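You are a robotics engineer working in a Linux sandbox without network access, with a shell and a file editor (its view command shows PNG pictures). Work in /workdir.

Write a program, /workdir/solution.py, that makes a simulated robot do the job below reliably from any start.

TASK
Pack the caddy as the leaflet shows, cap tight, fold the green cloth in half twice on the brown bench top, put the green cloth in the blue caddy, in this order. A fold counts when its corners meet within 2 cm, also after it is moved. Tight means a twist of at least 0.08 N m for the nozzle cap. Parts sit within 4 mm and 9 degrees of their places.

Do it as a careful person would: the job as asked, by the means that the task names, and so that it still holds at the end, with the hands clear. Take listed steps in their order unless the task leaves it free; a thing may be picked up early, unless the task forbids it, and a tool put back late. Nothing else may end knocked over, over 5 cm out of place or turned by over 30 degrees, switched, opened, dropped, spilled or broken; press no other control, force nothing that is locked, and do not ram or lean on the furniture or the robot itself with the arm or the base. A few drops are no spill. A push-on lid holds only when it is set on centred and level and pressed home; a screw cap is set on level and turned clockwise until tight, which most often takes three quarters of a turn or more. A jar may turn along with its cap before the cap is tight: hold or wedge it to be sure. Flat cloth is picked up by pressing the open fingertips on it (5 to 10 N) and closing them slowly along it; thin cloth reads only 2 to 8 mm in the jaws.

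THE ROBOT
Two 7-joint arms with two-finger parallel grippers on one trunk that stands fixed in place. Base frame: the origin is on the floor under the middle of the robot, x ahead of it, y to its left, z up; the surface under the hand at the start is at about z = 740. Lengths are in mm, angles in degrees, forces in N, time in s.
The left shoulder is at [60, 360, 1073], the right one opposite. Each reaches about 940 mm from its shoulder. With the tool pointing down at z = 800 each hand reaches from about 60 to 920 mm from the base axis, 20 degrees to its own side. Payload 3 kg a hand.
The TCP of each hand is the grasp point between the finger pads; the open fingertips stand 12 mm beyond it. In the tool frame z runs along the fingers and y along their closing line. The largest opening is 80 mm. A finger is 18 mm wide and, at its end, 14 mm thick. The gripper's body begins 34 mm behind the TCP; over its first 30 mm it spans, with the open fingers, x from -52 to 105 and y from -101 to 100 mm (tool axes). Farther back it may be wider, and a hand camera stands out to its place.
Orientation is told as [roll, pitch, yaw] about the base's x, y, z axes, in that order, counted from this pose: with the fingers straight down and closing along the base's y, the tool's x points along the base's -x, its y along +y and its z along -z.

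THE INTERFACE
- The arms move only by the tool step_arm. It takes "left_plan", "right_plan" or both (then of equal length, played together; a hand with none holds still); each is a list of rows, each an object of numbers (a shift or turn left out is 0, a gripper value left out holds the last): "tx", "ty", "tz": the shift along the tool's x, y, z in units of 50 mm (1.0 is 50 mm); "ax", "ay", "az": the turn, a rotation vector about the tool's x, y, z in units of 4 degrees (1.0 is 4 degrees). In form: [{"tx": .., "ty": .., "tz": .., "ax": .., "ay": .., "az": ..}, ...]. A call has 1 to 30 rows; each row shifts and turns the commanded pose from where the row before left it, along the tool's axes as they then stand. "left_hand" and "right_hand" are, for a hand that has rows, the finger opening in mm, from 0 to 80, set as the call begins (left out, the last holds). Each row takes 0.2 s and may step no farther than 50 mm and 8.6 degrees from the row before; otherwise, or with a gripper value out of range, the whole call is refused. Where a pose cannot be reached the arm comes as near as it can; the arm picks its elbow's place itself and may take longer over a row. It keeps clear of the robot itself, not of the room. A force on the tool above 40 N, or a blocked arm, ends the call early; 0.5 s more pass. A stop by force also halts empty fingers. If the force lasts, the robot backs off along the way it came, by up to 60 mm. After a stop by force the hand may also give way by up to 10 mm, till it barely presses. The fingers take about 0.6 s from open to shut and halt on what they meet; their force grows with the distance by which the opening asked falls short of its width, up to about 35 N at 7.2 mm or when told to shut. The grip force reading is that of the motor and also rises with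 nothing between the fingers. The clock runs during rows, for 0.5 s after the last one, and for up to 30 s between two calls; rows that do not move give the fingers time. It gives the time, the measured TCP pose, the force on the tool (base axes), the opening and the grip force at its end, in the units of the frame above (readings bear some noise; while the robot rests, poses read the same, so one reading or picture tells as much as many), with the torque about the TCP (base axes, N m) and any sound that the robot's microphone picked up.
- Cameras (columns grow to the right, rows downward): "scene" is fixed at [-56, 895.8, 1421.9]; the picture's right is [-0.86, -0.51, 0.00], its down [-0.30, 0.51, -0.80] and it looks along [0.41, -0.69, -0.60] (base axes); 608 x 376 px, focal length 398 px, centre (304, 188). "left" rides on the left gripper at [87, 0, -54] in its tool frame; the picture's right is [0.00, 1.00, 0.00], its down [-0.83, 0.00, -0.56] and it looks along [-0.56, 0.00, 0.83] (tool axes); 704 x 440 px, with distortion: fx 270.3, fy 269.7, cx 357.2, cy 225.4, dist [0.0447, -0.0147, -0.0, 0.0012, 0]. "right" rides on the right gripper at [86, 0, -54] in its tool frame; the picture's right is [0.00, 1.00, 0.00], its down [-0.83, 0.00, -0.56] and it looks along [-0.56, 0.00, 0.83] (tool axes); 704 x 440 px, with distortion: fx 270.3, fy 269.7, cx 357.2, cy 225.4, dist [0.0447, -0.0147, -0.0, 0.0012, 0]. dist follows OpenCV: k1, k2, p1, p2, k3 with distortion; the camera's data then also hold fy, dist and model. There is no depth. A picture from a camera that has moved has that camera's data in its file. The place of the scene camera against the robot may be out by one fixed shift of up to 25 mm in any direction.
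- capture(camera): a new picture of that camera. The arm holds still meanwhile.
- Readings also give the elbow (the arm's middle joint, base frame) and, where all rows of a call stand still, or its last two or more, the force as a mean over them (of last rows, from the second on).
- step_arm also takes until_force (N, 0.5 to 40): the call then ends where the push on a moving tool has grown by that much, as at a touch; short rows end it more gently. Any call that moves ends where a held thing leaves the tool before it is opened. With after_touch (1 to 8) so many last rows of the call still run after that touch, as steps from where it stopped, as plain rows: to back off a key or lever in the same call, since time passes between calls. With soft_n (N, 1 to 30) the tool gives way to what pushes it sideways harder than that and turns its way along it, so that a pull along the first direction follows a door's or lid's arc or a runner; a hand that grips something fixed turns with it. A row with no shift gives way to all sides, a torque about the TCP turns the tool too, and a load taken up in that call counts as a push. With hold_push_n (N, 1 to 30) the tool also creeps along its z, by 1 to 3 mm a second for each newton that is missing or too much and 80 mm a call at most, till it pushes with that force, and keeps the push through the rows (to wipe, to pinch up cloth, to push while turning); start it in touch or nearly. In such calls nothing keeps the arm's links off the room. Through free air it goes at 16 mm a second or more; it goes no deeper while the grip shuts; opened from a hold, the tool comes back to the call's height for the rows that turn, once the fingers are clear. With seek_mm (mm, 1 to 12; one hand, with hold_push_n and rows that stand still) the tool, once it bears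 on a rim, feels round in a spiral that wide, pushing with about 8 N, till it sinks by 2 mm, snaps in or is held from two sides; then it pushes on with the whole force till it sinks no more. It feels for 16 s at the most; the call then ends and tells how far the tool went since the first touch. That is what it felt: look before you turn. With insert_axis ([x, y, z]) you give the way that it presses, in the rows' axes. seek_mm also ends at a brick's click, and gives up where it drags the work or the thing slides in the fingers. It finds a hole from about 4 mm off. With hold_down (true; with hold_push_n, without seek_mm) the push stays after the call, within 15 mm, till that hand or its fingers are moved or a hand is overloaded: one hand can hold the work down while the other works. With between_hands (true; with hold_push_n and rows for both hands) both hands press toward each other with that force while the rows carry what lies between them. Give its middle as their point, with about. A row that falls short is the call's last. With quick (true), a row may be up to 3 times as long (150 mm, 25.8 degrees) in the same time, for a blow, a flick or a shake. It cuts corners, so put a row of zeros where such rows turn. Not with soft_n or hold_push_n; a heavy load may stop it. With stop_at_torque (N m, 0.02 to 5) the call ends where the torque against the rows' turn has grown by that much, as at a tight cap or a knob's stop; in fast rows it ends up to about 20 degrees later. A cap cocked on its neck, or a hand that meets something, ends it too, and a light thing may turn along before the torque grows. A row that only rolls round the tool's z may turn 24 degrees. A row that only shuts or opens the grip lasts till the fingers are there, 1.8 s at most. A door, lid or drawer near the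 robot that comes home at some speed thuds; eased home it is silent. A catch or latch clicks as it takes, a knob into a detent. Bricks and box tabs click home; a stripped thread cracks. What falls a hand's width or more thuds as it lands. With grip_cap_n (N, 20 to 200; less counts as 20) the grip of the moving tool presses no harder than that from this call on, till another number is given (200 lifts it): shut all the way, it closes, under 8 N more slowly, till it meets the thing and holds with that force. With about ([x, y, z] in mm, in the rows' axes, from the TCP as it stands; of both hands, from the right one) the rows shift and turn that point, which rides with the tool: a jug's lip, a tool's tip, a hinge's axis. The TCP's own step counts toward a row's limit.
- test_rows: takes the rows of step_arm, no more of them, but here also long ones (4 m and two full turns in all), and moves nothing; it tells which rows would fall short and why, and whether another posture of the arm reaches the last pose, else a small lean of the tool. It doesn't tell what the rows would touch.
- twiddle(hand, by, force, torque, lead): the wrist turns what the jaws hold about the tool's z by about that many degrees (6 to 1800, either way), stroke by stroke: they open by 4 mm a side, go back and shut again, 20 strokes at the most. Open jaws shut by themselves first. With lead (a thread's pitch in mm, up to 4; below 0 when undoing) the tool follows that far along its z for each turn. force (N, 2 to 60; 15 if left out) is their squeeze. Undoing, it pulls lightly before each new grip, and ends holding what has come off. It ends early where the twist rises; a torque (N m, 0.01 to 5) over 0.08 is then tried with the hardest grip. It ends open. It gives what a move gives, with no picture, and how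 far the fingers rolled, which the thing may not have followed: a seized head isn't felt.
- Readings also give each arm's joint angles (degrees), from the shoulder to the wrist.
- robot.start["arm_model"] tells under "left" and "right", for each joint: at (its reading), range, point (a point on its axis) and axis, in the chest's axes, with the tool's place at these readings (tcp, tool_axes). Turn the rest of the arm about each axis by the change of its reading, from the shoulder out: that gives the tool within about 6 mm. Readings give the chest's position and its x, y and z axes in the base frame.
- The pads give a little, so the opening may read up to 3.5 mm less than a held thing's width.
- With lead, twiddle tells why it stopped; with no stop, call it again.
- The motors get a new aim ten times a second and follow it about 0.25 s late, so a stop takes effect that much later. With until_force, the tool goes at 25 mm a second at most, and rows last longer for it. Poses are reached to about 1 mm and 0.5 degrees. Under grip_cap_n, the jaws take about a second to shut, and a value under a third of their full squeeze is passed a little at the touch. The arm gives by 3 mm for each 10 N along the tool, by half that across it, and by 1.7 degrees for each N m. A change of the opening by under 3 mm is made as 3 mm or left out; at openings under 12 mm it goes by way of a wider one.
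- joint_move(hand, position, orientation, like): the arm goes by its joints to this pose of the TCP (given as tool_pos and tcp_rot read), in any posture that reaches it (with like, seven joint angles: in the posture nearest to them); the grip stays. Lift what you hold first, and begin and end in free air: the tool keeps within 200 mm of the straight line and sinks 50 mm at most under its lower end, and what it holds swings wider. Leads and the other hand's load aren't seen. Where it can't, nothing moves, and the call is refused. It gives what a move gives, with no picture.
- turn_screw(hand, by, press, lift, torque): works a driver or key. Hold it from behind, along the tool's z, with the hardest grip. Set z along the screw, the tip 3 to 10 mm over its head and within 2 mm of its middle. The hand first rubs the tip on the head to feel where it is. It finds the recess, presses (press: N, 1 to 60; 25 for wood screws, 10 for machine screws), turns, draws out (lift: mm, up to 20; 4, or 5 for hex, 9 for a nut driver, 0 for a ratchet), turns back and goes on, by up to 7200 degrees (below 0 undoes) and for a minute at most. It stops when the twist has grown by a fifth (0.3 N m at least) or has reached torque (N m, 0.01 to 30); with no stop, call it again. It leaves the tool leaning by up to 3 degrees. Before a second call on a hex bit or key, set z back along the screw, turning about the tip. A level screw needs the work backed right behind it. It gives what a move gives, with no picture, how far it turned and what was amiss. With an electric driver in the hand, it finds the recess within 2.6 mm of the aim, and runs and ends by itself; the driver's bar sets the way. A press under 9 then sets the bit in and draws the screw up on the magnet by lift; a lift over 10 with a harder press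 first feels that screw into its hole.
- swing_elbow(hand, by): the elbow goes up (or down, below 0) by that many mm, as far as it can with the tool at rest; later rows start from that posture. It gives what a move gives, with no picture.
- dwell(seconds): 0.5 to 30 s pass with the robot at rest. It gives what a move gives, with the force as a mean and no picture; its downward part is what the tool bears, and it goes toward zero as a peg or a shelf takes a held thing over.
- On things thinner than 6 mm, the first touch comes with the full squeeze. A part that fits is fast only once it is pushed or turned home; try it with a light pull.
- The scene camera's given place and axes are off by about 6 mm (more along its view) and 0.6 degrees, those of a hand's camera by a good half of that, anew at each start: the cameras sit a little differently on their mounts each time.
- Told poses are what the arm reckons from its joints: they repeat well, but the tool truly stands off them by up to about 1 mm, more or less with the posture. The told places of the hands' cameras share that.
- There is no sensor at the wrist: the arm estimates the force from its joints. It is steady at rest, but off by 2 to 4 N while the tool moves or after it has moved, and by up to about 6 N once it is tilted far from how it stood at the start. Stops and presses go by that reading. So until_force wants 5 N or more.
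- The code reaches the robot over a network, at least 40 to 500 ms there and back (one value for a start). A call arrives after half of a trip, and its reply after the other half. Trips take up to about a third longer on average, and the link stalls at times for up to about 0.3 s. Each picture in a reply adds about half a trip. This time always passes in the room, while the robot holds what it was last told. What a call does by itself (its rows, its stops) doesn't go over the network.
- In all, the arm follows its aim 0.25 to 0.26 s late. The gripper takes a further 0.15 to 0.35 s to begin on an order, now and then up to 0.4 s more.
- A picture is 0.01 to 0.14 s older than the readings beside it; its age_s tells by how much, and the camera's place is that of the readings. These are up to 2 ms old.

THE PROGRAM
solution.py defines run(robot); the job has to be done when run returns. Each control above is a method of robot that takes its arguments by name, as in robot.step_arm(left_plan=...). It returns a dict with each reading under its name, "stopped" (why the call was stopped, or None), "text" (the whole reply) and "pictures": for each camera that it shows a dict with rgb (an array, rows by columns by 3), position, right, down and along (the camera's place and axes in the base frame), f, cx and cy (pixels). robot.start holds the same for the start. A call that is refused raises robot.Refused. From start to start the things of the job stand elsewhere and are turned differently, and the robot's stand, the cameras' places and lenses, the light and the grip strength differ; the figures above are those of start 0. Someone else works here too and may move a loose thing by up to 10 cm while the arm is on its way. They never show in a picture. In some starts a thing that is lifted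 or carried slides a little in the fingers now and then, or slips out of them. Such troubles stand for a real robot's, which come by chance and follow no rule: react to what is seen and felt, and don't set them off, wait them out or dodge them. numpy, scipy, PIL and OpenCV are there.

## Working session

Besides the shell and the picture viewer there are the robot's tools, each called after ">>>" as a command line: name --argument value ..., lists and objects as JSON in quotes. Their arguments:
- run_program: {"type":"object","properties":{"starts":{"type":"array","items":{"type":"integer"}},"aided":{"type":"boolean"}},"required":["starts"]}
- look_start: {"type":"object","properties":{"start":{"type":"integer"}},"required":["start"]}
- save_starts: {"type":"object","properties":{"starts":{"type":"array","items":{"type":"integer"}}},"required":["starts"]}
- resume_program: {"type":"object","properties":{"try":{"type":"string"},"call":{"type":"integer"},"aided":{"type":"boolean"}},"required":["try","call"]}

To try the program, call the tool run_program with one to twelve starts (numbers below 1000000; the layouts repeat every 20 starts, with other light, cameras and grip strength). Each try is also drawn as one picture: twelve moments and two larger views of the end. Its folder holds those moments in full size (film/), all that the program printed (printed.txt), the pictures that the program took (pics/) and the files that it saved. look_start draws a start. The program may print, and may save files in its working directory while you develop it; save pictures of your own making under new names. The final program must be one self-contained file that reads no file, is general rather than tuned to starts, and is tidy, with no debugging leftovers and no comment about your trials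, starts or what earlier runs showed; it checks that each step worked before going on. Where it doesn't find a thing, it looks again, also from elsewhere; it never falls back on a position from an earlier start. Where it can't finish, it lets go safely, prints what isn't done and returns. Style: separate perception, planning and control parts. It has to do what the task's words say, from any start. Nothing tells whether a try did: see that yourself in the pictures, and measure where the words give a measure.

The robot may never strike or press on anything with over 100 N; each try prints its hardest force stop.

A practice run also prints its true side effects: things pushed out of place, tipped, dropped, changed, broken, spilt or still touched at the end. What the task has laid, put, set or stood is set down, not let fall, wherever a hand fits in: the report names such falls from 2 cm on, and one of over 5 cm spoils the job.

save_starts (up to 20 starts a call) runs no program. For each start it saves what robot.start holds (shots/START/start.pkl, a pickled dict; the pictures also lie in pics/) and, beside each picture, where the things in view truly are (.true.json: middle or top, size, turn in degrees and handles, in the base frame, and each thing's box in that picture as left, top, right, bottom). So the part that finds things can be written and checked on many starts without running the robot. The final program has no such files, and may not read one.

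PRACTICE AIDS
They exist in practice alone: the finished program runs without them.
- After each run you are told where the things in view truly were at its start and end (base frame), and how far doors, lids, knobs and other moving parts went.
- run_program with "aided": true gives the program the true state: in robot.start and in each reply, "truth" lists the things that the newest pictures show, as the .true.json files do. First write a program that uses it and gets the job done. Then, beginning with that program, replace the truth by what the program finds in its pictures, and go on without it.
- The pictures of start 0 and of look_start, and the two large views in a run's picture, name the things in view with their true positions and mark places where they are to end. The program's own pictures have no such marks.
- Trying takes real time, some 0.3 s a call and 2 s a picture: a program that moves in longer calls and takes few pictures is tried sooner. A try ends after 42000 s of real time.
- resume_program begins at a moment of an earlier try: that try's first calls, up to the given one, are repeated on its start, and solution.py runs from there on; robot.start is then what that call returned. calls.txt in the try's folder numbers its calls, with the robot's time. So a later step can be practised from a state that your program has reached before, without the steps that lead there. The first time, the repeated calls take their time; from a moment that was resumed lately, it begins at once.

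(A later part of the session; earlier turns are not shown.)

```bash
cd /workdir && cat src/e_control.py src/c_sight.py dev/xc.py dev/x20.py dev/t16.py
```

```text
# ======================================================================================
# Control
# ======================================================================================


class Trouble(Exception):
    """A step went wrong; it may be tried again."""


class Slipped(Trouble):
    """The held thing has left the fingers."""


class OutOfReach(Trouble):
    """The arm came only near to a pose."""


class Body:
    """The robot's arms and cameras, driven by poses."""

    def __init__(self, robot):
        self.robot, self.reading = robot, robot.start
        self.arms = {hand: Arm(robot.start, hand) for hand in HANDS}
        self.mounts = {hand: Pose() for hand in HANDS}
        self.aim = {hand: self.pose(hand) for hand in HANDS}

    def pose(self, hand):
        angles = Rotation.from_euler("xyz", self.reading[hand + "_tcp_rot"], degrees=True)
        return Pose(self.reading[hand + "_tool_pos"], angles.as_matrix() @ TOOL_DOWN)

    def joints(self, hand):
        return np.array(self.reading[hand + "_joint angles"], float)

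    def opening(self, hand):
        return self.reading[hand + "_grip_width"]

    def look(self, hand):
        picture = self.robot.capture(camera=hand)["pictures"][hand]
        return View(picture, self.mounts[hand], self.pose(hand), self.opening(hand))

    def call(self, control, hands, **arguments):
        """Uses a control that leaves the hands wherever it ends."""
        try:
            self.reading = getattr(self.robot, control)(**arguments)
        except self.robot.Refused as refusal:
            raise Trouble(f"{control} was refused: {refusal}")
        self.aim.update({hand: self.pose(hand) for hand in hands})

    def rows(self, ways, length, angle):
        """Equally many rows for each hand, through the poses of its way."""
        here, rows = {hand: self.aim[hand] for hand in ways}, {hand: [] for hand in ways}
        for poses in zip(*ways.values()):
            count = max(len(here[hand].steps_to(pose, length, angle)) for hand, pose in zip(ways, poses))
            for hand, pose in zip(ways, poses):
                stops = [here[hand].toward(pose, k / count) for k in range(count + 1)]
                for step in (a.inverse() @ b for a, b in zip(stops, stops[1:])):
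                    numbers = [*step.p / 50, *rotation_vector(step.R) / 4]
                    rows[hand].append(dict(zip(("tx", "ty", "tz", "ax", "ay", "az"), map(float, numbers))))
                here[hand] = pose
        return rows

    def move(self, ways, length=45, angle=8, opening=None, rest=0, **options):
        """Leads the hands through their ways together. True if that ended early at the touch asked for."""
        rows = {hand: plan + [{}] * rest for hand, plan in self.rows(ways, length, angle).items()}
        if opening is not None:
            options.update({hand + "_hand": float(opening) for hand in ways})
        for first in range(0, len(next(iter(rows.values()))), 30):
            self.call("step_arm", ways, **{hand + "_plan": rows[hand][first:first + 30] for hand in ways}, **options)
            stopped = self.reading["stopped"]
            if stopped and "left the tool" in stopped:
                raise Slipped("the held thing left the fingers")
            if stopped and "until_force" in options and ("as was asked" in stopped or "its limit" in stopped):
                return True
            if stopped:
                raise Trouble(stopped)
            if "out of reach" in self.reading["text"]:
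                raise OutOfReach("a pose was out of reach")
        for hand, way in ways.items():
            if "hold_push_n" not in options and norm(self.aim[hand].p - way[-1].p) < 4:
                self.aim[hand] = way[-1]
        return False

    def go(self, hand, *poses, **options):
        return self.move({hand: poses}, **options)

    def exactly(self, hand, pose):
        """The aim under which the hand, which stands a little off its aim, comes to the pose."""
        now, aim = self.pose(hand), self.aim[hand]
        return Pose(pose.p + aim.p - now.p, aim.R @ now.R.T @ pose.R)

    def grip(self, hands, opening, rest=2, **options):
        """Sets the fingers. A jolt as they meet a thing stops the call, so it is given once more."""
        try:
            self.move({hand: [self.aim[hand]] for hand in hands}, opening=opening, rest=rest, **options)
        except Trouble:
            self.move({hand: [self.aim[hand]] for hand in hands}, opening=opening, rest=rest, **options)

    def withdraw(self, hand, *poses):
        """Goes through the poses into free air, as far as the arm can."""
        for pose in poses:
            with contextlib.suppress(OutOfReach):
                self.go(hand, pose, length=30)

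    def enter(self, hand, route):
        """Takes the hand from free air to the first pose of a route, in the route's posture."""
        first = route.way[0]
        if route.by_rows:
            self.go(hand, first)
            return
        self.withdraw(hand, hub(self.aim[hand]))
        angles = Rotation.from_matrix(first.R @ TOOL_DOWN).as_euler("xyz", degrees=True)
        self.call("joint_move", [hand], hand=hand, position=first.p.tolist(), orientation=angles.tolist(),
                  like=route.joints.tolist())

    def enter_any(self, hand, routes):
        """Enters the first of the routes that the robot takes, and gives its index."""
        for k, route in enumerate(routes[:6]):
            try:
                self.enter(hand, route if k == 0 else route._replace(by_rows=False))
                return k
            except Trouble:
                continue
        raise Trouble("the arm found no way there")

    def reach(self, hand, pose):
        """From free air to another pose in free air."""
        arm, state = self.arms[hand], (self.joints(hand), self.aim[hand])
        routes = arm.routes([[pose]], *state, by_rows_only=True)[0]
        if not routes or routes[0].cost > 3:
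            routes = arm.routes([[hub(pose), pose]], *state)[0]
        if len(routes[self.enter_any(hand, routes)].way) > 1:
            self.go(hand, pose)

    def look_from(self, hand, eye, yaw, target):
        self.reach(hand, viewpoint(self.arms[hand], eye, yaw, target))
        return self.look(hand)

    def park(self, hand):
        pose = Pose(PARKING[hand], tool_axes(0))
        if len(self.aim[hand].steps_to(pose, 20, 10)) > 1:
            self.reach(hand, pose)


Bench = namedtuple("Bench", "near left")


def around(mask, distance):
    return cv2.distanceTransform(np.uint8(~mask), cv2.DIST_L2, 5) <= distance


def closed(mask, radius):
    return ~around(~around(mask, radius), radius)


class TopView:
    """Pictures of the bench redrawn as seen from straight above, one cell a millimetre, x down and y across."""

    ORIGIN, SIZE = vec(130, -420, 0), (960, 1220)

    def __init__(self, views, level=BENCH + 2):
        points = np.stack(np.meshgrid(*map(np.arange, self.SIZE), [level], indexing="ij"), -1)[:, :, 0] + self.ORIGIN
        total, count = 0, 0
        for view in views:
            clear = np.ones(view.rgb.shape[:2], np.uint8)
            for shape, pose in view.blockers:
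                for solid in shape.solids:
                    cv2.fillConvexPoly(clear, cv2.convexHull(np.int32(view.pixels(pose @ solid.corners))), 0)
            pixels = view.pixels(points)
            seen = view.within(pixels) & (view.sample(pixels, cv2.erode(clear, np.ones((9, 9)))) > 0)
            total = total + seen[..., None] * view.sample(pixels, np.dstack([view.chroma, view.rgb[..., 1]]))
            count = count + seen
        self.eye, self.seen, self.x = views[0].pose.p, count > 0, points[..., 0]
        self.redness, self.yellowness, self.brightness = np.moveaxis(total / np.maximum(count, 1)[..., None], 2, 0)
        self.greenness = (self.yellowness - self.redness) / 2
        green = (self.greenness > 0.22) & (self.yellowness > 0.09) & (self.redness < -0.12)
        _, labels, stats, middles = cv2.connectedComponentsWithStats(np.uint8(green))
        areas = stats[:, cv2.CC_STAT_AREA]
        self.green = green & ((areas > 15) & (areas < 8000))[labels]
        self.squares = middles[(areas > 250) & (areas < 2500)]

    def cloth_outline(self, bench):
        """Points round the patch with the most green squares, and which of them lie where the sight ends."""
        checked = closed(self.green, 9)
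        stripes = checked & ~around(self.green, 3) & self.seen
        if stripes.sum() < 300:
            raise Trouble("the cloth is not to be seen")
        redness, yellowness, brightness = (np.median(values[stripes])
                                           for values in (self.redness, self.yellowness, self.brightness))
        on_brown = (self.redness < redness + 0.15) & (self.yellowness > yellowness - 0.13)
        over_floor = self.greenness > (yellowness - redness) / 2 - 0.045
        pale = np.where(self.x > bench.near + 3, on_brown, over_floor) & around(self.green, 20) & self.seen
        pale &= self.brightness > 0.5 * brightness
        mask = cv2.morphologyEx(np.uint8(checked | pale), cv2.MORPH_OPEN, np.ones((3, 3))) > 0
        contour = max(cv2.findContours(np.uint8(closed(mask, 10)), cv2.RETR_EXTERNAL, cv2.CHAIN_APPROX_NONE)[0],
                      key=lambda line: sum(cv2.pointPolygonTest(line, tuple(p), False) > 0 for p in self.squares))
        y, x = contour[:, 0].T
        return np.c_[x, y, 0 * x] + self.ORIGIN, around(~self.seen, 3)[x, y]

    def agrees(self, earlier, place):
        """Whether the green squares round a place lie where they lay in an earlier view."""
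        x, y = np.maximum((place - self.ORIGIN)[:2].astype(int) - 150, 0)
        now, before = (mask[x:x + 300, y:y + 300] for mask in (self.green & earlier.seen, around(earlier.green, 4)))
        return now.sum() > 1000 and before[now].mean() > 0.9

    def bench(self, caddy):
        """The x of the brown top's near edge and the y of its left edge."""
        def last_brown(redness, seen):
            profile = np.array([np.percentile(line[shown], 80) if shown.sum() > 60 else np.nan
                                for line, shown in zip(redness, seen)])
            drops = np.nan_to_num(profile[:-6] - profile[6:])
            if drops.max() < 0.07:
                raise Trouble("the bench's edge is not to be seen")
            return drops.argmax() + 3

        x, y = (caddy.p - self.ORIGIN)[:2].astype(int)
        maps = cv2.GaussianBlur(self.redness, (0, 0), 1.5), ~around(~self.seen, 6) & ~around(self.green, 22)
        edge = x - last_brown(*(values[x::-1, y + 170:y + 600] for values in maps))
        left = y + 400 + last_brown(*(values[edge + 10:x + 350, y + 400:].T for values in maps))
        return Bench(*self.ORIGIN[:2] + (edge, left))


def corner(outline, first, second):
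    """The corner of an outline toward two directions, by the sides that meet there."""
    a, b = outline @ first, outline @ second
    tip = np.argmax(a + b)
    sides = [np.append(along[(np.abs(along[tip] - along) < 16) & (np.abs(across[tip] - across - 19) < 14)], along[tip])
             for along, across in ((a, b), (b, a))]
    return first * np.percentile(sides[0], 65) + second * np.percentile(sides[1], 65)


class Cloth:
    """The cloth as a four-cornered patch, unrolled where it hangs over the edge.

    Its long side runs along `ahead`. corners[end, side]: 1 is the end ahead and the side to the left, -1 the other.
    """

    def __init__(self, top, outline, ahead, bench):
        _, size, angle = cv2.minAreaRect(np.float32(outline[:, :2]))
        along = max([direction(angle + 90 * k) for k in range(4) if size[k % 2] > max(size) - 55], key=ahead.dot)
        self.top, self.corners = top, {}
        for end, side in itertools.product((-1, 1), repeat=2):
            point = corner(outline, along * end, np.cross(UP, along) * side)
            droop = DROOP * max(bench.near - point[0], 0)
            point = point + flat(point - top.eye) * droop / (top.eye[2] - BENCH)
            self.corners[end, side] = point - X * droop * DROOP / 2
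        length, width = (sum(key[k] * point for key, point in self.corners.items()) / 2 for k in (0, 1))
        self.centre, self.size = sum(self.corners.values()) / 4, vec(norm(length), norm(width))
        self.ahead = unit(length + np.cross(width, UP))
        self.fullness = cv2.contourArea(np.float32(outline[:, :2])) / self.size.prod()

    def measures(self, size):
        return (np.abs(self.size - size) < 35).all() and 0.82 < self.fullness < 1.15

    def middle_of(self, end):
        return (self.corners[end, -1] + self.corners[end, 1]) / 2

    def heading_at(self, end):
        """The heading of `ahead`, halfway to square with one end."""
        return heading(self.ahead + np.cross(unit(self.corners[end, 1] - self.corners[end, -1]), UP))

# ---------------- dev: cloth only
def own():
    t=[t for t in SPY.truth or [] if t['name']=='green cloth']
    return np.array(t[0]['own_corners']) if t else None
def spr(c): return round(norm(c[:,None]-c[None],axis=2).max(),1)
def show_cloth(c,F):
    o=own(); 
    if o is None: return 'size %s'%c.size
    e=[(p-o[norm(flat(o)-p,axis=1).argmin()])[:2].round().astype(int).tolist() for p in c.corners.values() if norm(flat(o)-p,axis=1).min()<30]
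    s='size %s full %.2f centre %s head %.1f err %s own %s'%(c.size,c.fullness,c.centre[:2],heading(c.ahead),e,o.round().astype(int).tolist())
    if c.measures(STRIP): s+=' FOLD1 %s'%[(o[i]-o[j])[:2].round().astype(int).tolist() for i in range(4) for j in range(4) if norm(o[i]-o[j])<100 and o[i,2]>o[j,2]]
    if c.measures(PACKET): i=np.argsort(o[:,2]); s+=' SPREAD %s %s'%(spr(o),(o[i]-o[i[0]])[1:].round().astype(int).tolist())
    return s
def sd(d,k): return 'NONE' if not d else 'c%.0f n%d %s '%(d[0].cost,len(d),np.round(d[0].label) if d[0].label else '')+' '.join('%s%.0f%s%s'%(h[0],r.cost,dd(r.way[k]),r.way[k].p.round().astype(int)) for h,r in d[0].routes.items())
trace(Folder,'find_cloth',show_cloth)
trace(Folder,'prepare',lambda r,F:'%s err %s'%(F.bench,np.array(F.bench)-F.scene.poses['caddy'].p[:2]-(-175,645)))
trace(Folder,'far_corners',lambda r,F:'%s own %s'%(r,own().round().astype(int).tolist()))
trace(Folder,'clamp',lambda r,F,c,d:'w %s own %s'%([F.body.opening(h) for h in HANDS],own().round().astype(int).tolist()))
trace(ClothPlanner,'first_fold',lambda r,*a,**k:sd(r,2)); trace(ClothPlanner,'second_fold',lambda r,*a,**k:sd(r,9)); trace(ClothPlanner,'stowing',lambda r,*a,**k:sd(r,13))
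trace(ClothPlanner,'shoves',lambda s,*a:'NONE' if not s else 'c%.0f %s %s->%s to %s %.0f'%(s[0].cost,s[0].hand,dd(s[0].route.way[1]),dd(s[0].route.way[-1]),s[0].after.p.round(),heading(s[0].after.R[:,0])))
trace(Folder,'recover',None,lambda s:log('== RECOVER'))
def _run(robot):
    body,scene=Body(robot),Scene(); P=Packer(body,scene); body.park('left'); view,caddy=P.overview()
    views=[view]+[body.look_from(HAND,caddy.p+e,y,caddy.p+t) for e,y,t in SURVEY[:2]]
    body.mounts[HAND],scene.poses['caddy'],q=calibrate(views,caddy)
    for k in PARTS: scene.poses[k]=scene.seat(k)
    F=Folder(body,scene)
    rec=F.recover
    def stop():
        rec(); G['NT']=G.get('NT',0)+1
        if NT>=2: raise SystemExit
    F.recover=stop
    try: print('RESULT',F.run(),spr(own()))
    except SystemExit: print('gave up')
exec(open('/workdir/dev/ld.py').read())
import json
class RR: pass
dd=lambda T:'(%d,%d)'%(wrap(heading(T.R[:,1])-90),round(np.degrees(np.arctan2(-T.R[2,0],-T.R[2,2]))))
class Fake(Cloth):
    def __init__(s,c):
        s.corners=c; length,width=(sum(key[k]*p for key,p in c.items())/2 for k in (0,1)); s.centre=sum(c.values())/4; s.ahead=unit(length+np.cross(width,UP))
def rect(c,size,a): return Fake({(e,s):flat(c)+direction(a)*e*size[0]/2+direction(a+90)*s*size[1]/2 for e in(-1,1) for s in(-1,1)})
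def setup(n):
    r=RR(); r.start=load('shots/%d/start.pkl'%n); t=json.load(open('shots/%d/pics/000_scene.true.json'%n)); t=t['things'] if isinstance(t,dict) else t
    t={x['name']:x for x in t}; sc=Scene(); LAY=[(420,-60),(570,-110),(570,-110),(520,-110),(470,-160),(520,-160),(520,-60),(470,-210),(520,-110),(520,-210),(570,-210),(570,-210),(470,-110),(570,-160),(620,-160),(570,-60),(470,-110),(520,-210),(470,-110),(520,-160)]
    cx,cy=LAY[n]; sc.poses['caddy']=Pose((cx,cy,740))
    for k in PARTS: sc.poses[k]=sc.seat(k)
    sc.poses['leaflet']=Pose((cx+277,cy-130,740))
    F=Folder(Body(r),sc); F.bench=Bench(cx-175,cy+645); own=flat(t['green cloth']['own_corners']); m=own.mean(0)
    return F,Fake({(e,s):own[np.argmax((own-m)@(e/400,s/320,0))] for e in(-1,1) for s in(-1,1)}),cx,cy
def sd(d,k): return 'NONE' if not d else 'c%.0f n%d %s '%(d[0].cost,len(d),np.round(d[0].label) if d[0].label else '')+' '.join('%s%.0f%s%s'%(h[0],r.cost,dd(r.way[k]),r.way[k].p.round().astype(int)) for h,r in d[0].routes.items())
def ss(s): return 'NONE' if not s else 'c%.0f %s %s->%s to %s %.0f'%(s[0].cost,s[0].hand,dd(s[0].route.way[1]),dd(s[0].route.way[-1]),s[0].after.p.round(),heading(s[0].after.R[:,0]))
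if __name__=='__main__':
  for n in map(int,sys.argv[1:]):
    F,c,cx,cy=setup(n); P=F.planner(); t=time.time(); T=lambda:'%.0fs'%(time.time()-t)
    d=P.first_fold(c); print(n,(cx,cy),c.centre.round(),round(heading(c.ahead)),'F1',sd(d,2),T())
    x=(d[0].routes['left'].way[8].p+d[0].routes['right'].way[8].p)/2 if d else vec(cx+35,cy+355,0)
    d=P.second_fold(P.edge_places()); print('   F2',sd(d,9),T())
    if not d: continue
    y=np.mean(d[0].label); print('   S1',ss(P.shoves(rect(x-Y*70,STRIP,0),0,vec(cx-175-29+200,y,0),STRIP_PRESSES)),T()); px=d[0].routes['left'].way[9].p[0]-60
    d=P.stowing(P.edge_places(),True); print('   ST',sd(d,13),T())
    if not d: continue
    print('   S2',ss(P.shoves(rect(vec(px,y,0),PACKET,0),180,vec(cx-175-29+100,np.mean(d[0].label),0),PACKET_PRESSES)),T())
    print('   ST',sd(P.stowing([d[0].label]),13),T())
```

```bash
cd /workdir && cat dev/log.py dev/ld.py dev/sub.py dev/lg.sh; cat dev/e27.py | head -150; ls runs | tail -12
```

```text
# ---------------- dev: logging
import os,re,time,pickle,builtins,traceback,sys
np.set_printoptions(precision=1,suppress=True,linewidth=220)
_log=open('log.txt','a',buffering=1); T0=time.time()
def log(*a): builtins.print(*a,file=_log)
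def start_no():
    m=re.search(r'start(\d+)',os.getcwd()); return int(m.group(1)) if m else -1
def where(): return '>'.join(f.name for f in traceback.extract_stack() if f.filename==__file__ and f.name not in ('where','run','wrapped','call','move','go','__call__','<lambda>','traced','_run'))
def ps(T): return '%s/%s'%(np.round(T.p,1),np.round([heading(T.R[:,0]) if T.R[2,2]>.7 else heading(T.R[:,2]),np.degrees(np.arccos(np.clip(T.R[2,2],-1,1)))],1)) if T is not None else 'None'
class Spy:
    def __init__(s,r): s.r=r; s.start=dict(r.start); s.start.setdefault('arm_model',pickle.load(open('/workdir/shots/0/start.pkl','rb'))['arm_model']); s.Refused=r.Refused; s.n=0; s.k=0; s.last=r.start; s.truth=r.start.get('truth'); globals()['SPY']=s
    def __getattr__(s,name):
        def wrapped(**kw):
            try: r=getattr(s.r,name)(**kw)
            except s.r.Refused as e: log('   REFUSED',name,e); raise
            s.n+=1; s.truth=r.get('truth',s.truth)
            if name=='capture':
                cam=kw['camera']; pic=dict(r['pictures'][cam]); pic['rgb']=cv2.imencode('.png',pic['rgb'])[1]
                pickle.dump(dict(pic=pic,cam=cam,where=where(),truth=s.truth,name=globals().get('NOW'),reading={k:v for k,v in s.last.items() if k not in('pictures','truth')},mount=[(m.p,m.R) for m in [BODY.mounts.get(cam,Pose())]][0],scene={k:(v.p,v.R) for k,v in SCENE.poses.items()}),open('v%03d.pkl'%s.k,'wb'))
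                log('   #%d pic v%03d'%(s.n,s.k),where()); s.k+=1; return r
            s.last=r; hs=[h for h in HANDS if h+'_plan' in kw or kw.get('hand')==h]
            ex=[l for l in r['text'].split('\n') if l and not re.match(r'(left_|right_|time|chest|left joints|right joints|stops so far|stopped: None)',l)]
            log('   #%d %s t%.0f(%d)'%(s.n,name[:5],r['time'],time.time()-T0),where().split('>')[-1],{k:v for k,v in kw.items() if k in('until_force','hold_push_n','seek_mm')} or '',*['%s %s %s F%s w%s q%s'%(h[0],r[h+'_tool_pos'],r[h+'_tcp_rot'],r[h+'_ft_force'],r[h+'_grip_width'],np.round(r[h+'_joint angles']).astype(int).tolist()) for h in hs],ex or '')
            return r
        return wrapped
def trace(owner,name,show=None,before=None):
    f=owner[name] if isinstance(owner,dict) else getattr(owner,name)
    def traced(*a,**k):
        if before: before(*a,**k)
        t=time.process_time()
        try: r=f(*a,**k)
        except Exception as e: log('!!',name,type(e).__name__,e); raise
        if show: log(name,show(r,*a,**k),'[%.1fs]'%(time.process_time()-t))
        return r
    if isinstance(owner,dict): owner[name]=traced
    else: setattr(owner,name,traced)
TN={'bottle':'square bottle','cap':'nozzle cap','brush':'round brush','pencil':'flat pencil','first pad':'clamp pad','second pad':'clamp pad','caddy':'blue caddy','leaflet':'leaflet'}
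def tru(name,pose):
    if not SPY.truth or name not in TN or pose is None: return ''
    c=pose@(PARTS[name].middle if name in PARTS else UP*21); ts=[t for t in SPY.truth if t['name']==TN[name] and 'centre' in t]
    if not ts: return 'unseen'
    t=min(ts,key=lambda t:norm(c-t['centre'])); return 'err %s true %s yaw %s tilt %s'%(c-t['centre'],t['centre'],t['yaw'],t['tilt'])
dd=lambda T:'(%d,%d)'%(wrap(heading(T.R[:,1])-90),round(np.degrees(np.arctan2(-T.R[2,0],-T.R[2,2]))))
def show_plan(r,*a,**k): return 'NONE' if not r else 'n%d c%.0f w%.0f/%d %s %s rows %s'%(len(r),r[0].cost,r[0].grasp.width,r[0].pick.opening,dd(r[0].pick.tool),dd(r[0].place.tool),r[0].route.by_rows)
G=globals()
trace(PartPlanner,'direct',show_plan); trace(PartPlanner,'aside',show_plan)
trace(Scene,'refit',lambda r,s,n,*a,**k:'%s %s q%.2f %s'%(n,ps(r[0]),r[1],tru(n,r[0])))
trace(G,'refine_grasp',lambda r,v,p,g,e:'d %s %s'%((r.pose.inverse()@g.pose).p,tru(NOW,v.tool@r.pose.inverse())))
trace(G,'calibrate',lambda r,*a:'%s %s %s q%.2f'%(r[0].p,np.round(rotation_vector(r[0].R),2).tolist(),ps(r[1]),r[2]))
trace(Packer,'take',None,lambda s,n,t:(G.update(NOW=n),log('== TAKE',n)))
trace(Finder,'enter',lambda r,s,n,p,q,least=0:'%s %s q%.2f %s'%(n,ps(p),q,tru(n,p) if n in PARTS else ''))
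trace(Packer,'recover',None,lambda s,t:log('== RECOVER',t))
trace(Body,'__init__',None,lambda s,r:G.update(BODY=s)); trace(Scene,'__init__',None,lambda s:G.update(SCENE=s))
_run=run
def run(robot):
    try: _run(Spy(robot))
    except Exception: log(traceback.format_exc()); builtins.print('CRASH',traceback.format_exc()[-200:])
def restore(run,k,body,scene):
    d=pickle.load(open('/workdir/runs/%s/v%03d.pkl'%(run,k),'rb')); body.mounts[d['cam']]=Pose(*d['mount']); scene.poses.update({n:Pose(*v) for n,v in d['scene'].items()})
def truths(*names): log('TRUTH',[(t['name'],t.get('centre'),t.get('yaw'),t.get('tilt')) for t in SPY.truth or [] if any(n in t['name'] for n in names)])
import glob,pickle,os,sys,time
for _f in sorted(glob.glob('/workdir/src/[a-y]_*.py')): exec(compile(open(_f).read(),_f,'exec'))
np.set_printoptions(precision=2,suppress=True,linewidth=200)
def load(f): return pickle.load(open(f,'rb'))
def draw(view,items,scale=3,crop=True,pad=15):
    im=cv2.resize(view.rgb[...,::-1].clip(0,255).astype(np.uint8),None,fx=scale,fy=scale,interpolation=cv2.INTER_CUBIC); allp=[]
    for shape,pose in items:
        e=shape.visible_edges(pose.inverse()@view.pose.p); P=pose@e.points; P=P[view.shows(P)] if len(P) else P
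        if not len(P): continue
        px=view.pixels(P); allp.append(px)
        for u in (px+.5)*scale-.5: cv2.circle(im,tuple(int(round(a*8)) for a in u),8,(0,255,0),-1,cv2.LINE_AA,3)
    if crop and allp:
        a=np.vstack(allp); lo=np.maximum(a.min(0)-pad,0)*scale; hi=(a.max(0)+pad)*scale; im=im[int(lo[1]):int(hi[1]),int(lo[0]):int(hi[0])]
    return im
def sheet(ims,cols,size=None,f='/workdir/dev/v.png'):
    w,h=size or (max(i.shape[1] for i in ims),max(i.shape[0] for i in ims)); out=np.zeros((-(-len(ims)//cols)*h,cols*w,3),np.uint8)
    for k,i in enumerate(ims):
        s=min(w/i.shape[1],h/i.shape[0]); i=cv2.resize(i,(min(w,int(i.shape[1]*s)),min(h,int(i.shape[0]*s))),interpolation=cv2.INTER_AREA if s<1 else cv2.INTER_CUBIC) if size else i
        out[k//cols*h:k//cols*h+i.shape[0],k%cols*w:k%cols*w+i.shape[1]]=i
    cv2.imwrite(f,out)
def rec(f):
    d=load(f); d['pic']['rgb']=cv2.imdecode(d['pic']['rgb'],1); r=d['reading']; h=d['cam']
    if h in HANDS:
        d['tool']=Pose(r[h+'_tool_pos'],Rotation.from_euler('xyz',r[h+'_tcp_rot'],degrees=True).as_matrix()@TOOL_DOWN)
        d['view']=View(d['pic'],Pose(*d['mount']),d['tool'],r[h+'_grip_width'])
    else: d['view']=View(d['pic'])
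    d['scene']={k:Pose(*v) for k,v in d['scene'].items()}; return d
def sub(f,a,b):
    s=open(f).read(); assert s.count(a)==1,(f,a[:60],s.count(a)); open(f,'w').write(s.replace(a,b))
A,B,C,D,E,F,G,Z=['/workdir/src/%s.py'%n for n in('a_geometry','b_models','c_perception','d_planning','e_control','f_packing','g_folding','z_run')]
def between(f,a,b,new):
    s=open(f).read(); i=s.index(a); j=s.index(b,i) if b else len(s); open(f,'w').write(s[:i]+new+s[j:])
T='/workdir/src/d_two_hands.py'; S='/workdir/src/c_sight.py'
#!/bin/bash
# lg.sh run pattern-from count : compact log
grep -v ' pic v' /workdir/runs/$1/log.txt | egrep -v "${4:-  #.* (reach|enter|withdraw|grip|overview) }" | sed -E 's/\[[0-9.]+s\]//; s/ +/ /g; s/np.float64//g; s/ q\[[-0-9, ]*\]//; s/stopped in row [0-9]* \(right hand\): //; s/\(the readings are from after the stop\); the commanded pose is now the measured one//' | grep -A${3:-30} -m1 -- "$2" | cut -c1-${W:-200}
SH={'left':P(60,360,0),'right':P(60,-360,0)}
def enter(b,h,way,q=None):
    if q is None:
        r=b.arm[h].best_posture(way) or b.arm[h].best_posture(way[:1]); q=r[0][1]; print('plan',h,round(r[0][0],1),q.round().astype(int),'->',r[0][2][1][-1].round().astype(int))
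    p,R=way[0]
    for k in range(3):
        try: b.last=b.r.joint_move(hand=h,position=p.tolist(),orientation=rpy(R).tolist(),like=q.tolist()); break
        except b.r.Refused as e:
            print('REFUSED',e)
            if k==2: raise SystemExit
            c,Q,_,_=b.arm[h].chain(q*.6+.4*np.array(b.last[h+'_joint angles'])); c[2]=max(c[2],950)
            try: b.last=b.r.joint_move(hand=h,position=c.tolist(),orientation=rpy(Q).tolist(),like=(q*.6+.4*np.array(b.last[h+'_joint angles'])).tolist())
            except b.r.Refused as e: print('REFUSED mid',e)
    b.cmd[h]=b.pose(h); b.show(h,b.cmd[h][0]-p)
def park(b,h): enter(b,h,[(P(480,560,1000) if h=='left' else P(480,-120,1000),tool(0))])
def spin(b,s,e,T,y0,over=0):
    h='left' if min(np.linalg.norm(flat(v)-SH['left']) for v in (s,e))>=400 else 'right'
    o='left' if h=='right' else 'right'
    if b.cmd[o][0][2]<990: park(b,o)
    mid=ang(s-SH[h])+(-45 if h=='left' else 45); y0=(y0+T/2-mid+90)%180-90+mid-T/2
    m=P(min(max(s[0],e[0]),e[0]+55),e[1],0); To=T+np.sign(T)*over; n=int(abs(T)//15+1)
    way=lambda z:[(P(*(s+(m-s)*k/n)[:2],z),tool(y0+To*k/n)) for k in range(1,n+1)]+[(P(e[0],e[1],z),tool(y0+T))]
    enter(b,h,[(P(s[0],s[1],820),tool(y0)),(P(s[0],s[1],764),tool(y0))]+way(756))
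    b.move({h:[(P(s[0],s[1],764),tool(y0))]},grip=78)
    touch(b,[h]); z=b.cmd[h][0][2]
    b.move({h:[b.cmd[h]]*2+way(z)},step=14,hold_push_n=6)
    b.shift([h],UP*130); return h
PSI={'left':81,'right':81}; YW=[30]
def edge_way(edge,y,h,z=747):
    psi=81 if h=="left" or edge>320 else 82.5 if edge>270 else 86; R=edge_pose(psi*SG[h],20,SG[h]); x=edge-18-2*(psi-81)
    return [(P(x,y-SG[h]*66,842),R),(P(x,y-SG[h]*62,z),R),(P(x,y,z),R)]
def fold_way(p0,R,h,pull,L):
    R1=tool(-90*SG[h],-45); R3=turn([0,1,0],-10)@R1
    return [(p0+[dx-pull,-SG[h]*3*k,dz],turn(UP,YW[0]*y*(h=='right'))@slerp(R,R1,k)) for dx,dz,k,y in [(0,82,0,0),(35,88,.3,.7),(95,95,1,1),(L*.45,115,1,.8),(L-110,55,1,.2),(L-50,18,1,0)]]+[(p0+[L-pull,0,18],R3),(p0+[L-50-pull,0,130],R3)]
def carry_way(p0,R,h,cx,y2):
    R1=tool(-90*SG[h],-45); R2=tool(-90*SG[h],-32 if h=='right' else -45)
    return [(p0+[dx,-SG[h]*3*k,dz],turn(UP,YW[0]*y*(h=='right'))@slerp(R,R1,k)) for dx,dz,k,y in [(0,82,0,0),(35,90,.3,.7),(100,130,1,1),(160,245,1,.8)]]+[(P(cx+x,y2,z),R2) for x,z in [(95,997),(108,951),(85,926),(25,860),(-30,802),(-55,778),(-95,778),(-100,810),(-40,900)]]
def choose(b,cx,cy,kind,W,L=0):
    best=None
    for yl in range(int(max(cy+230+W,250)),int(cy+560),15):
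        for pull in ((0,35,70) if kind=='fold' and cx>500 else (0,)):
            w={h:edge_way(cx-175,yl-22 if h=='left' else yl-W+22,h) for h in H}
            c=pull*.05+best_pair(b.arm,{h:w[h]+(fold_way(*w[h][-1],h,pull,L) if kind=='fold' else carry_way(*w[h][-1],h,cx,cy+47-SG[h]*61)) for h in H})[0]
            if best is None or c<best[0]: best=c,yl,pull
        if yl>best[1]+45 and best[0]<900: break
    print('CHOOSE',kind,best); return best[1:]
def clamp3(b,r,l,edge,tag,rest,z=747,deep=22):
    w={h:edge_way(edge,c[1]+SG[h]*deep,h,z) for h,c in (('right',r),('left',l))}
    c,q,g=best_pair(b.arm,{h:w[h]+rest(*w[h][-1],h) for h in H}); print('pair',c,q,g)
    if q is None: c,q,g=best_pair(b.arm,w); print('pair',c,q,g)
    for h in ('right','left'): enter(b,h,w[h],q[h])
    b.move({h:[w[h][1]] for h in H},grip=80,step=16)
    b.move({h:[w[h][2]] for h in H},step=20); see(b,tag+'0',H); b.grip(H,0,n=4)
    print('CLAMP',[b.last[h+'_grip_width'] for h in H]); see(b,tag+'1',H)
    if min(b.last[h+'_grip_width'] for h in H)<1: raise SystemExit
    return {h:rest(*w[h][-1],h) for h in H}
def fold1_ways(pts,R,u,mid,head,out,L):
    """pts: pinch points; u: direction right->left; crease ends at mid along head"""
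    W=np.linalg.norm(pts['left']-pts['right']); T=turn(UP,head-ang(u)); ax=np.cross(UP,out); w={}
    for h in H:
        e=mid-SG[h]*dirv(head)*W/2-out*10; s=e-out*(L-5)
        w[h]=[(pts[h]+UP*z,R[h]) for z in (850,762,740+L+25)]+[(s+out*d+UP*(740+z),turn(ax,t)@T@R[h]) for d,z,t in [(-25,L+22,0),(15,L-8,0),(L*.5+5,L*.5+8,4),(L-32,47,8),(L-5,25,8)]]+[(e+out*5+UP*875,T@R[h])]
    return w
def plan_fold1(b,c,cx,cy,B):
    A_,B_,C_,D_=map(flat,c); o=(A_+B_+C_+D_)/4; best=None
    u=(C_+D_-A_-B_)/2 if B else (A_+D_-B_-C_)/2; hw=np.linalg.norm(u)/2-20; u=unit(u); pts={h:o-SG[h]*u*hw for h in H}; th=ang(u)
    if B:
        for tr in (-18,0,25):
            for tl in (0,25):
                for xc in {max(cx+35,500),max(cx+35,480)}:
                    w=fold1_ways(pts,{'right':tool(th+180,-tr),'left':tool(th,-tl)},u,P(xc,cy+365,0),0,P(0,1,0),162); r=best_pair(b.arm,w); k=r[0]+(abs(tr)+tl)*.1
                    if best is None or k<best[0]: best=k,r[1],w,(tr,tl,xc,r[2])
    else:
        for tr in (0,18):
            for xa in (max(590,cx+50),570):
                w=fold1_ways(pts,{'right':tool(th,-tr),'left':tool(th)},u,P(xa,cy+360,0),90,P(1,0,0),202); r=best_pair(b.arm,w); k=r[0]+tr*.2+(xa==570)*5
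                if best is None or k<best[0]: best=k,r[1],w,(tr,xa,r[2])
    print('PLAN1',round(best[0]),best[1],best[3]); return best[1:3]
def run(robot):
    b=Bot(robot); adopt(b); n=start_no()//20; b.arm={h:Arm(robot.start,h) for h in H}
    cx,cy=LAY[start_no()%20]; edge=cx-175; OV=29+3*(edge<270); B=n%2==0; W,L=(160,400) if B else (200,320); v=n//2
    own=lambda: np.array(find(b.last['truth'],'green cloth')[0]['own_corners'])
    near=lambda g: unroll(outline(b)[np.argmin(np.linalg.norm(flat(outline(b))-g,axis=1))],edge)
    if STAGE<2:
        q,w=plan_fold1(b,cloth(robot.start),cx,cy,B)
        for h in H: enter(b,h,w[h],q[h])
        b.move({h:[w[h][1]] for h in H},grip=50); touch(b,H); b.grip(H,0,n=4,hold_push_n=8); print('PINCH',[b.last[h+'_grip_width'] for h in H])
        for k in range(2):
            bad=[h for h in H if b.last[h+'_grip_width']<1]
            if bad: b.shift(bad,UP*12); b.grip(bad,60,n=2); touch(b,bad); b.grip(bad,0,n=4,hold_push_n=8); print('PINCH again',[b.last[h+'_grip_width'] for h in H])
        b.move({h:w[h][2:4] for h in H},step=30,rest=2); b.move({h:w[h][4:8] for h in H},step=20); b.grip(H,60,n=2)
        b.move({h:[(b.cmd[h][0]+UP*30,b.cmd[h][1]),w[h][8]] for h in H})
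        c=see(b,'a2',H); print('FOLD1',*((c[1]-c[0],c[2]-c[3]) if B else (c[1]-c[2],c[0]-c[3])))
    yl,pull=choose(b,cx,cy,'fold',W,L)
    side=-1 if B or v%2 else 1
    if STAGE<3:
        A_,B_,C_,D_=map(flat,own()); u=unit(C_+D_-A_-B_ if B else A_+D_-B_-C_); s=(A_+B_+C_+D_)/4+np.cross(u,UP)*(-80 if B else 100)
        if B: h=spin(b,s-u*30,P(edge-OV+170,yl-80,0),-ang(u),ang(u),0)
        else: h=spin(b,s,P(edge-OV+160,yl-100,0),(0 if side>0 else 180)-ang(u),ang(u),5)
        see(b,'b',[h])
    if STAGE<4:
        c=own(); i=np.argsort(c[:,0]); K=unroll(c[i[:2]].mean(0),edge); E=near(K-[0,side*(W-2),0]); print('EDGE',K-[edge,0,0],E-[edge,0,0],yl,flat(c[i[2:]].mean(0))-K,'droop',c[i[:2],2])
        hk='left' if side>0 else 'right'
        w=clamp3(b,*([E,K][::side]),edge,'c',lambda p,R,h:fold_way(p,R,h,pull,L)); hem=b.cmd[hk][0][0]-own()[i[:2],0].mean(); ins=SG[hk]*(b.cmd[hk][0][1]-own()[i[:2],1].mean()); print('hem',hem,'ins',ins)
        b.move({h:w[h][:5] for h in H},step=22); Wh=b.cmd['left'][0][1]-b.cmd['right'][0][1]; back=hem+[24,18,30][v%3]
        for k in range(2):
            see(b,'d%d'%k,[hk]); K2=flat(own()[i[2:]].mean(0)); E2=near(K2-[0,side*(W-2),0]); u=unit(K2-E2)*side; inw=np.cross(u,UP); th=ang(u)-90; print('far',K2,E2)
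            if abs(th)>8: u=P(0,1,0); inw=P(1,0,0); th=0
            R1={h:tool(-90*SG[h]+th,-45) for h in H}
            b.move({h:[(K2-side*u*(ins-3+Wh*(h!=hk))-inw*(back+8*(k==0))+UP*(770 if k==0 else 765),R1[h])] for h in H},step=18,rest=1)
        see(b,'d2',[hk]); b.grip(H,18,n=2); state(b,'open'); R3={h:turn(u,-10)@R1[h] for h in H}
        b.move({h:[(b.cmd[h][0]+inw*50,R3[h]),(b.cmd[h][0]+inw*50+UP*30,R3[h]),(b.cmd[h][0]+UP*130,R3[h])] for h in H},step=15)
        c=see(b,'d3',[hk]); print('FOLD2',spread(c),(c-c[i[2]])[i].round().tolist())
    if spread(own())>32: return
    yl,pull=choose(b,cx,cy,'carry',160)
    if STAGE<5:
        K=flat(own().mean(0))
        if B: E=near(K+[0,158,0]); u=unit(E-K); s=(K+E)/2-np.cross(u,UP)*100; T=270-ang(u)
        else: N=near(K-[160,0,0]); u=unit(K-N); s=(K+N)/2+np.cross(u,UP)*100*side; T=90*side-ang(u)
        h=spin(b,s,P(edge-OV+100,yl-80,0),T,ang(u),3); see(b,'e',[h])
    sd=1 if B else side
    K=unroll(own().mean(0),edge); E=near(K-[0,158*sd,0]); print('EDGE',E-[edge,0,0],K-[edge,0,0],'spread',spread(own()),'droop',own()[:,2])
    w=clamp3(b,*([E,K][::sd]),edge,'f',lambda p,R,h:carry_way(p,R,h,cx,cy+47-SG[h]*(abs(K-E)[1]-38)/2),z=749); print('spread',spread(own()))
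    b.move({h:w[h][:5] for h in H},step=24,rest=2); see(b,'g0',['scene','left'])
    b.move({h:w[h][5:10] for h in H},step=20,rest=1)
    see(b,'g1',['left']); b.grip(['right'],18,n=2); b.grip(['left'],18,n=2)
    b.move({h:w[h][10:] for h in H},step=15)
    c=see(b,'g2',['left']); print('FINAL',spread(c),(c-[cx,cy+35,0]).tolist())
045_start228
045_start229
046_start241
046_start243
046_start244
046_start245
046_start246
046_start249
046_start252
046_start253
046_start254
046_start255
```

```bash
cd /workdir && grep -n "def calibrate" -A45 src/c_perception.py; for s in 253 244; do grep -E "^(find_cloth|prepare|first_fold|second_fold|stowing|shoves|far_corners|!!|== REC|clamp|   REFUSED)" runs/046_start$s/log.txt | sed -E 's/np.float64//g; s/ +/ /g; s/, /,/g' | cut -c1-330; echo; done
```

```text
194:def calibrate(views, caddy, bodies=()):
195-    """The true seat of the views' camera on its mount, the caddy's pose, and how well they fit the pictures."""
196-    def attempt(views, mount, pose, spread, reaches):
197-        def mounted(x):
198-            return mount @ Pose(x[:3], rotation(x[3:6]))
199-
200-        sights = [(view.among([], fingers=False), FingerMarks(), lambda x, view=view: view.tool) for view in views]
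201-        sights += [(view.among(bodies), CADDY, lambda x: shifted(pose, x[6:])) for view in views if pose]
202-        x, quality = fit(sights, spread, reaches, mounted)
203-        return mounted(x), pose and shifted(pose, x[6:]), quality
204-
205-    mount = best_fit(attempt(views[:2], Pose(shift), None, (4, 4, 6, 0.01, 0.01, 0.01), (8, 5, 3, 2))
206-                     for shift in itertools.product((-6, -2, 2, 6), (-6, -2, 2, 6), (-7, 0, 7)))[0]
207-    spread = (1.5, 1.5, 1.5, 0.4, 0.4, 0.4, 5, 5, 0.5, 0.02, 0.02, 2)
208-    return best_fit(attempt(views, mount, caddy + shift, spread, (6, 4, 3, 2, 2, 2))
209-                    for shift in grid((-5, 6), (-5, 6), 5))
210-
211-
212-class Scene:
213-    """Where the things are, as last seen."""
214-
215-    SHAPES = {"caddy": CADDY, "rack": RACK, "leaflet": LEAFLET, **{name: part.shape for name, part in PARTS.items()}}
216-
217-    def __init__(self):
218-        self.poses = {}
219-        self.clutter = np.zeros((0, 3))
220-
221-    def bodies(self, *without):
222-        return [(self.SHAPES[name], pose) for name, pose in self.poses.items() if name not in without]
223-
224-    def clouds(self, *without):
225-        """Points on all that stands above the bench and the caddy's floor."""
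226-        return [pose @ shape.points[(shape is not CADDY) | (np.abs(shape.points[:, 2] - FLOOR) > 0.1)]
227-                for shape, pose in self.bodies(*without)] + [self.clutter]
228-
229-    def seat(self, name):
230-        if name == "cap":
231-            return (self.poses["bottle"] if self.seated("bottle") else self.seat("bottle")) + UP * CAP_SEAT
232-        return self.poses["caddy"] @ Pose((SOCKETS[name], INSERT_Y, FLOOR))
233-
234-    def seated(self, name):
235-        if name not in self.poses or (name == "cap" and not self.seated("bottle")):
236-            return False
237-        offsets = [self.seat(name).inverse() @ self.poses[name] @ twin for twin in PARTS[name].twins]
238-        return any(norm(offset.p) < 3.5 and norm(rotation_vector(offset.R)) < 8.5 for offset in offsets)
239-
prepare Bench(near=(394.0),left=(498.0)) err [-1.4 12.3] [2.0s]
find_cloth size [403.1 324.1] full 0.98 centre [683.9 230. ] head -0.5 err [[0,-1],[-2,2],[-1,-2],[0,0]] own [[484,394,741],[483,72,741],[886,67,741],[885,389,741]] [0.3s]
first_fold c34 n150 r5(179,-28)[502 233 765] l14(179,-28)[865 227 765] [0.8s]
!! find_cloth Trouble the arm found no way there
== RECOVER
find_cloth size [408. 163.7] full 0.98 centre [608. 127.7] head -0.3 err [[-7,-4],[0,-4]] own [[401,53,741],[407,48,742],[809,52,743],[802,52,741]] FOLD1 [[6,-5],[7,0]] [0.4s]
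second_fold c23 n150 [131. 291.] r17(-89,-45)[691 150 765] l6(90,-45)[691 272 765] [4.6s]
shoves c0 left (0,0)->(1,0) to [569. 218. 0.] 1 [0.5s]
find_cloth size [401.9 163.3] full 0.96 centre [571.1 210.9] head 0.6 err [[-4,-3],[0,-4]] own [[371,133,729],[376,128,736],[768,137,743],[761,137,741]] FOLD1 [[5,-5],[7,0]] [0.3s]
shoves c0 left (0,0)->(0,0) to [566. 211. 0.] -0 [0.4s]
find_cloth size [400.6 164. ] full 0.96 centre [570.8 212.5] head 0.9 err [[1,-3],[0,-4]] own [[371,136,722],[374,130,729],[768,138,743],[761,138,741]] FOLD1 [[3,-6],[7,0]] [0.3s]
second_fold c23 n150 [127. 292.] r16(-89,-45)[691 146 765] l6(90,-45)[691 273 765] [0.5s]
!! clamp Trouble the cloth is not where it was
== RECOVER

prepare Bench(near=(291.0),left=(498.0)) err [-3.9 12.7] [1.9s]
find_cloth size [403.7 324.9] full 0.98 centre [551.4 247.4] head -8.6 err [[-4,0],[-1,4],[-3,-3],[0,-1]] own [[376,436,741],[333,117,741],[731,59,741],[774,378,741]] [0.3s]
first_fold c22 n150 r3(171,-15)[372 276 765] l6(-8,15)[731 219 765] [1.0s]
!! find_cloth Trouble the arm found no way there
== RECOVER
find_cloth size [408.3 163.9] full 0.98 centre [525.4 162.1] head -0.6 err [[-2,-9],[-1,-5]] own [[319,88,741],[326,82,741],[728,86,743],[722,90,741]] FOLD1 [[6,-4]] [0.3s]
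second_fold c62 n150 [235. 395.] r43(-90,-45)[619 254 765] l19(90,-34)[623 376 765] [1.5s]
shoves c6 right (0,0)->(1,0) to [466. 322. 0.] 1 [0.3s]
find_cloth size [399.7 163.1] full 0.96 centre [468.7 317.9] head 0.6 err [[-1,-2],[-1,-4]] own [[271,241,724],[275,235,731],[665,244,743],[659,248,741]] FOLD1 [[4,-6],[6,-4]] [0.3s]
shoves c6 right (0,0)->(-1,0) to [462. 311. 0.] -1 [0.2s]
find_cloth size [388.4 163.5] full 0.96 centre [467.6 317.1] head -0.4 err [[1,-3],[-2,-5]] own [[276,242,708],[270,237,721],[661,242,743],[655,246,741]] FOLD1 [[-6,-5],[6,-4]] [0.3s]
shoves c6 right (0,0)->(0,0) to [456. 320. 0.] 1 [0.2s]
find_cloth size [370.3 161.7] full 0.98 centre [467.4 320.3] head -0.1 err [[6,0],[-2,-4]] own [[275,245,696],[275,238,705],[651,245,743],[645,248,741]] FOLD1 [[0,-7],[6,-3]] [0.3s]
shoves c6 right (0,0)->(0,0) to [447. 318. 0.] 0 [0.2s]
find_cloth size [349.3 161.5] full 0.98 centre [458.8 316.3] head 0.0 err [[4,-3],[-2,-5]] own [[282,242,677],[280,237,685],[632,242,743],[626,246,741]] [0.3s]
== RECOVER
```

```bash
cd /workdir && grep -B9 -A8 -m1 "found no way" runs/046_start253/log.txt | sed -E 's/np.float64//g; s/ +/ /g; s/, /,/g' | cut -c1-330; cat src/b_models.py | grep -n "SHEET\|DROOP\|COMPARTMENT"
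```

```text
 #23 step_ t42(104) play r [503.0,232.9,766.8] [0.0,28.0,179.0] F[1.2,0.1,-0.7] w50.0 q[40,57,20,84,-65,42,-79] l [864.8,227.1,765.0] [-0.2,28.2,179.0] F[-0.6,0.0,1.8] w50.0 q[-11,70,29,68,-61,26,-136] 
 #24 step_ t44(117) touch_down {'until_force': 5} r [503.2,233.1,756.7] [0.1,27.9,179.0] F[-1.2,-2.1,2.3] w50.0 q[41,58,19,83,-66,41,-78] ["stopped in row 9 (right hand): the force on the tool changed by as much as was asked; the commanded pose now lies on the row's line,as far along as the tool got"]
 #25 step_ t46(134) touch_down {'until_force': 5} l [865.1,227.4,755.7] [-0.2,28.2,179.0] F[0.3,1.5,2.7] w50.0 q[-11,72,28,67,-61,26,-137] ["stopped in row 9 (left hand): the force on the tool changed by as much as was asked; the commanded pose now lies on the row's line,as far along as the tool got"]
 #26 step_ t52(192) grip {'hold_push_n': 8} r [505.6,233.7,756.4] [-0.2,28.1,178.9] F[-0.8,1.6,8.0] w2.9 q[41,58,19,82,-66,41,-78] l [867.9,226.5,755.5] [-0.3,28.4,178.9] F[-1.0,1.3,10.3] w2.7 q[-10,72,28,66,-61,26,-137] 
 #27 step_ t56(235) play r [423.3,13.3,920.6] [0.1,27.8,-179.7] F[0.1,1.1,1.5] w2.9 q[21,6,25,140,-59,26,-82] l [786.0,14.2,919.1] [0.0,28.0,-179.8] F[-0.2,0.8,0.5] w2.5 q[2,52,34,78,-58,41,-120] 
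 #28 step_ t60(265) play r [422.5,194.8,760.5] [9.2,27.4,-175.6] F[0.0,-1.8,0.9] w2.9 q[42,49,22,98,-68,48,-73] l [785.0,195.4,764.7] [8.9,27.5,-176.0] F[-1.5,0.1,0.9] w2.5 q[-14,60,26,90,-68,14,-119] 
 #29 step_ t61(276) grip r [422.4,194.5,760.8] [9.1,27.4,-175.5] F[-1.6,-0.9,3.2] w59.9 q[42,49,22,98,-68,48,-73] l [785.2,195.8,764.6] [8.8,27.4,-176.0] F[-2.5,-0.1,1.4] w59.8 q[-14,60,26,90,-68,14,-119] 
 #30 step_ t63(278) play r [422.3,200.2,875.0] [0.0,28.0,179.9] F[-1.3,-1.4,1.0] w60.1 q[36,35,27,106,-62,44,-75] l [785.0,202.2,874.0] [0.0,27.9,179.9] F[-1.3,0.5,0.1] w59.8 q[-16,45,31,97,-62,25,-125] 
 #31 step_ t67(289) enter r [457.5,-94.4,983.3] [13.5,8.7,-67.2] F[-1.9,-2.1,0.5] w60.1 q[-58,95,104,142,-90,89,-209] ['right hand out of reach,approached as far as the arm can: row 15 (row 15: joint 7 at its end (1 is at the shoulder); short by 20.0 mm and 7.0 degrees)']
!! find_cloth Trouble the arm found no way there
== RECOVER
 #32 step_ t68(292) grip r [457.1,-94.1,983.3] [13.5,8.7,-67.1] F[-2.1,-2.0,0.5] w60.1 q[-58,95,104,142,-90,88,-209] l [785.7,201.3,874.5] [0.1,28.0,179.9] F[-0.1,-1.0,0.9] w59.8 q[-16,46,31,96,-62,25,-125] 
 #33 step_ t69(293) withdraw r [457.1,-94.1,983.2] [13.5,8.7,-67.1] F[-2.1,-2.0,0.5] w60.1 q[-58,95,104,142,-90,88,-209] 
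 #34 step_ t70(295) withdraw l [786.4,201.7,919.0] [0.1,27.9,179.9] F[-0.2,-1.1,0.7] w59.8 q[-19,41,35,98,-58,28,-129] 
 #35 step_ t71(297) withdraw r [467.5,-92.2,1016.7] [13.0,8.5,-67.6] F[-1.7,-0.1,0.6] w60.1 q[-54,99,110,138,-88,96,-209] ['right hand out of reach,approached as far as the arm can: row 2 (row 2: joint 2,7 at its end (1 is at the shoulder); short by 12.0 mm and 1.0 degrees)']
 #36 joint t77(310) enter r [480.4,-280.4,1050.6] [-0.2,-0.1,0.1] F[0.1,-1.6,1.5] w60.1 q[11,-19,0,142,0,57,11] 
 #37 step_ t78(312) reach r [479.8,-279.9,1049.4] [0.2,0.3,0.2] F[-0.3,-1.2,1.4] w60.1 q[11,-19,0,142,0,57,10] 
 #38 step_ t81(317) enter l [604.5,89.6,1129.9] [0.0,20.6,-90.0] F[0.9,-0.1,0.5] w59.8 q[3,19,35,88,-27,90,-49] 
225:COMPARTMENT = vec(0, 35, FLOOR)
235:SHEET, STRIP, PACKET = vec(400, 320), vec(400, 160), vec(200, 160)
236:DROOP = 0.47
```

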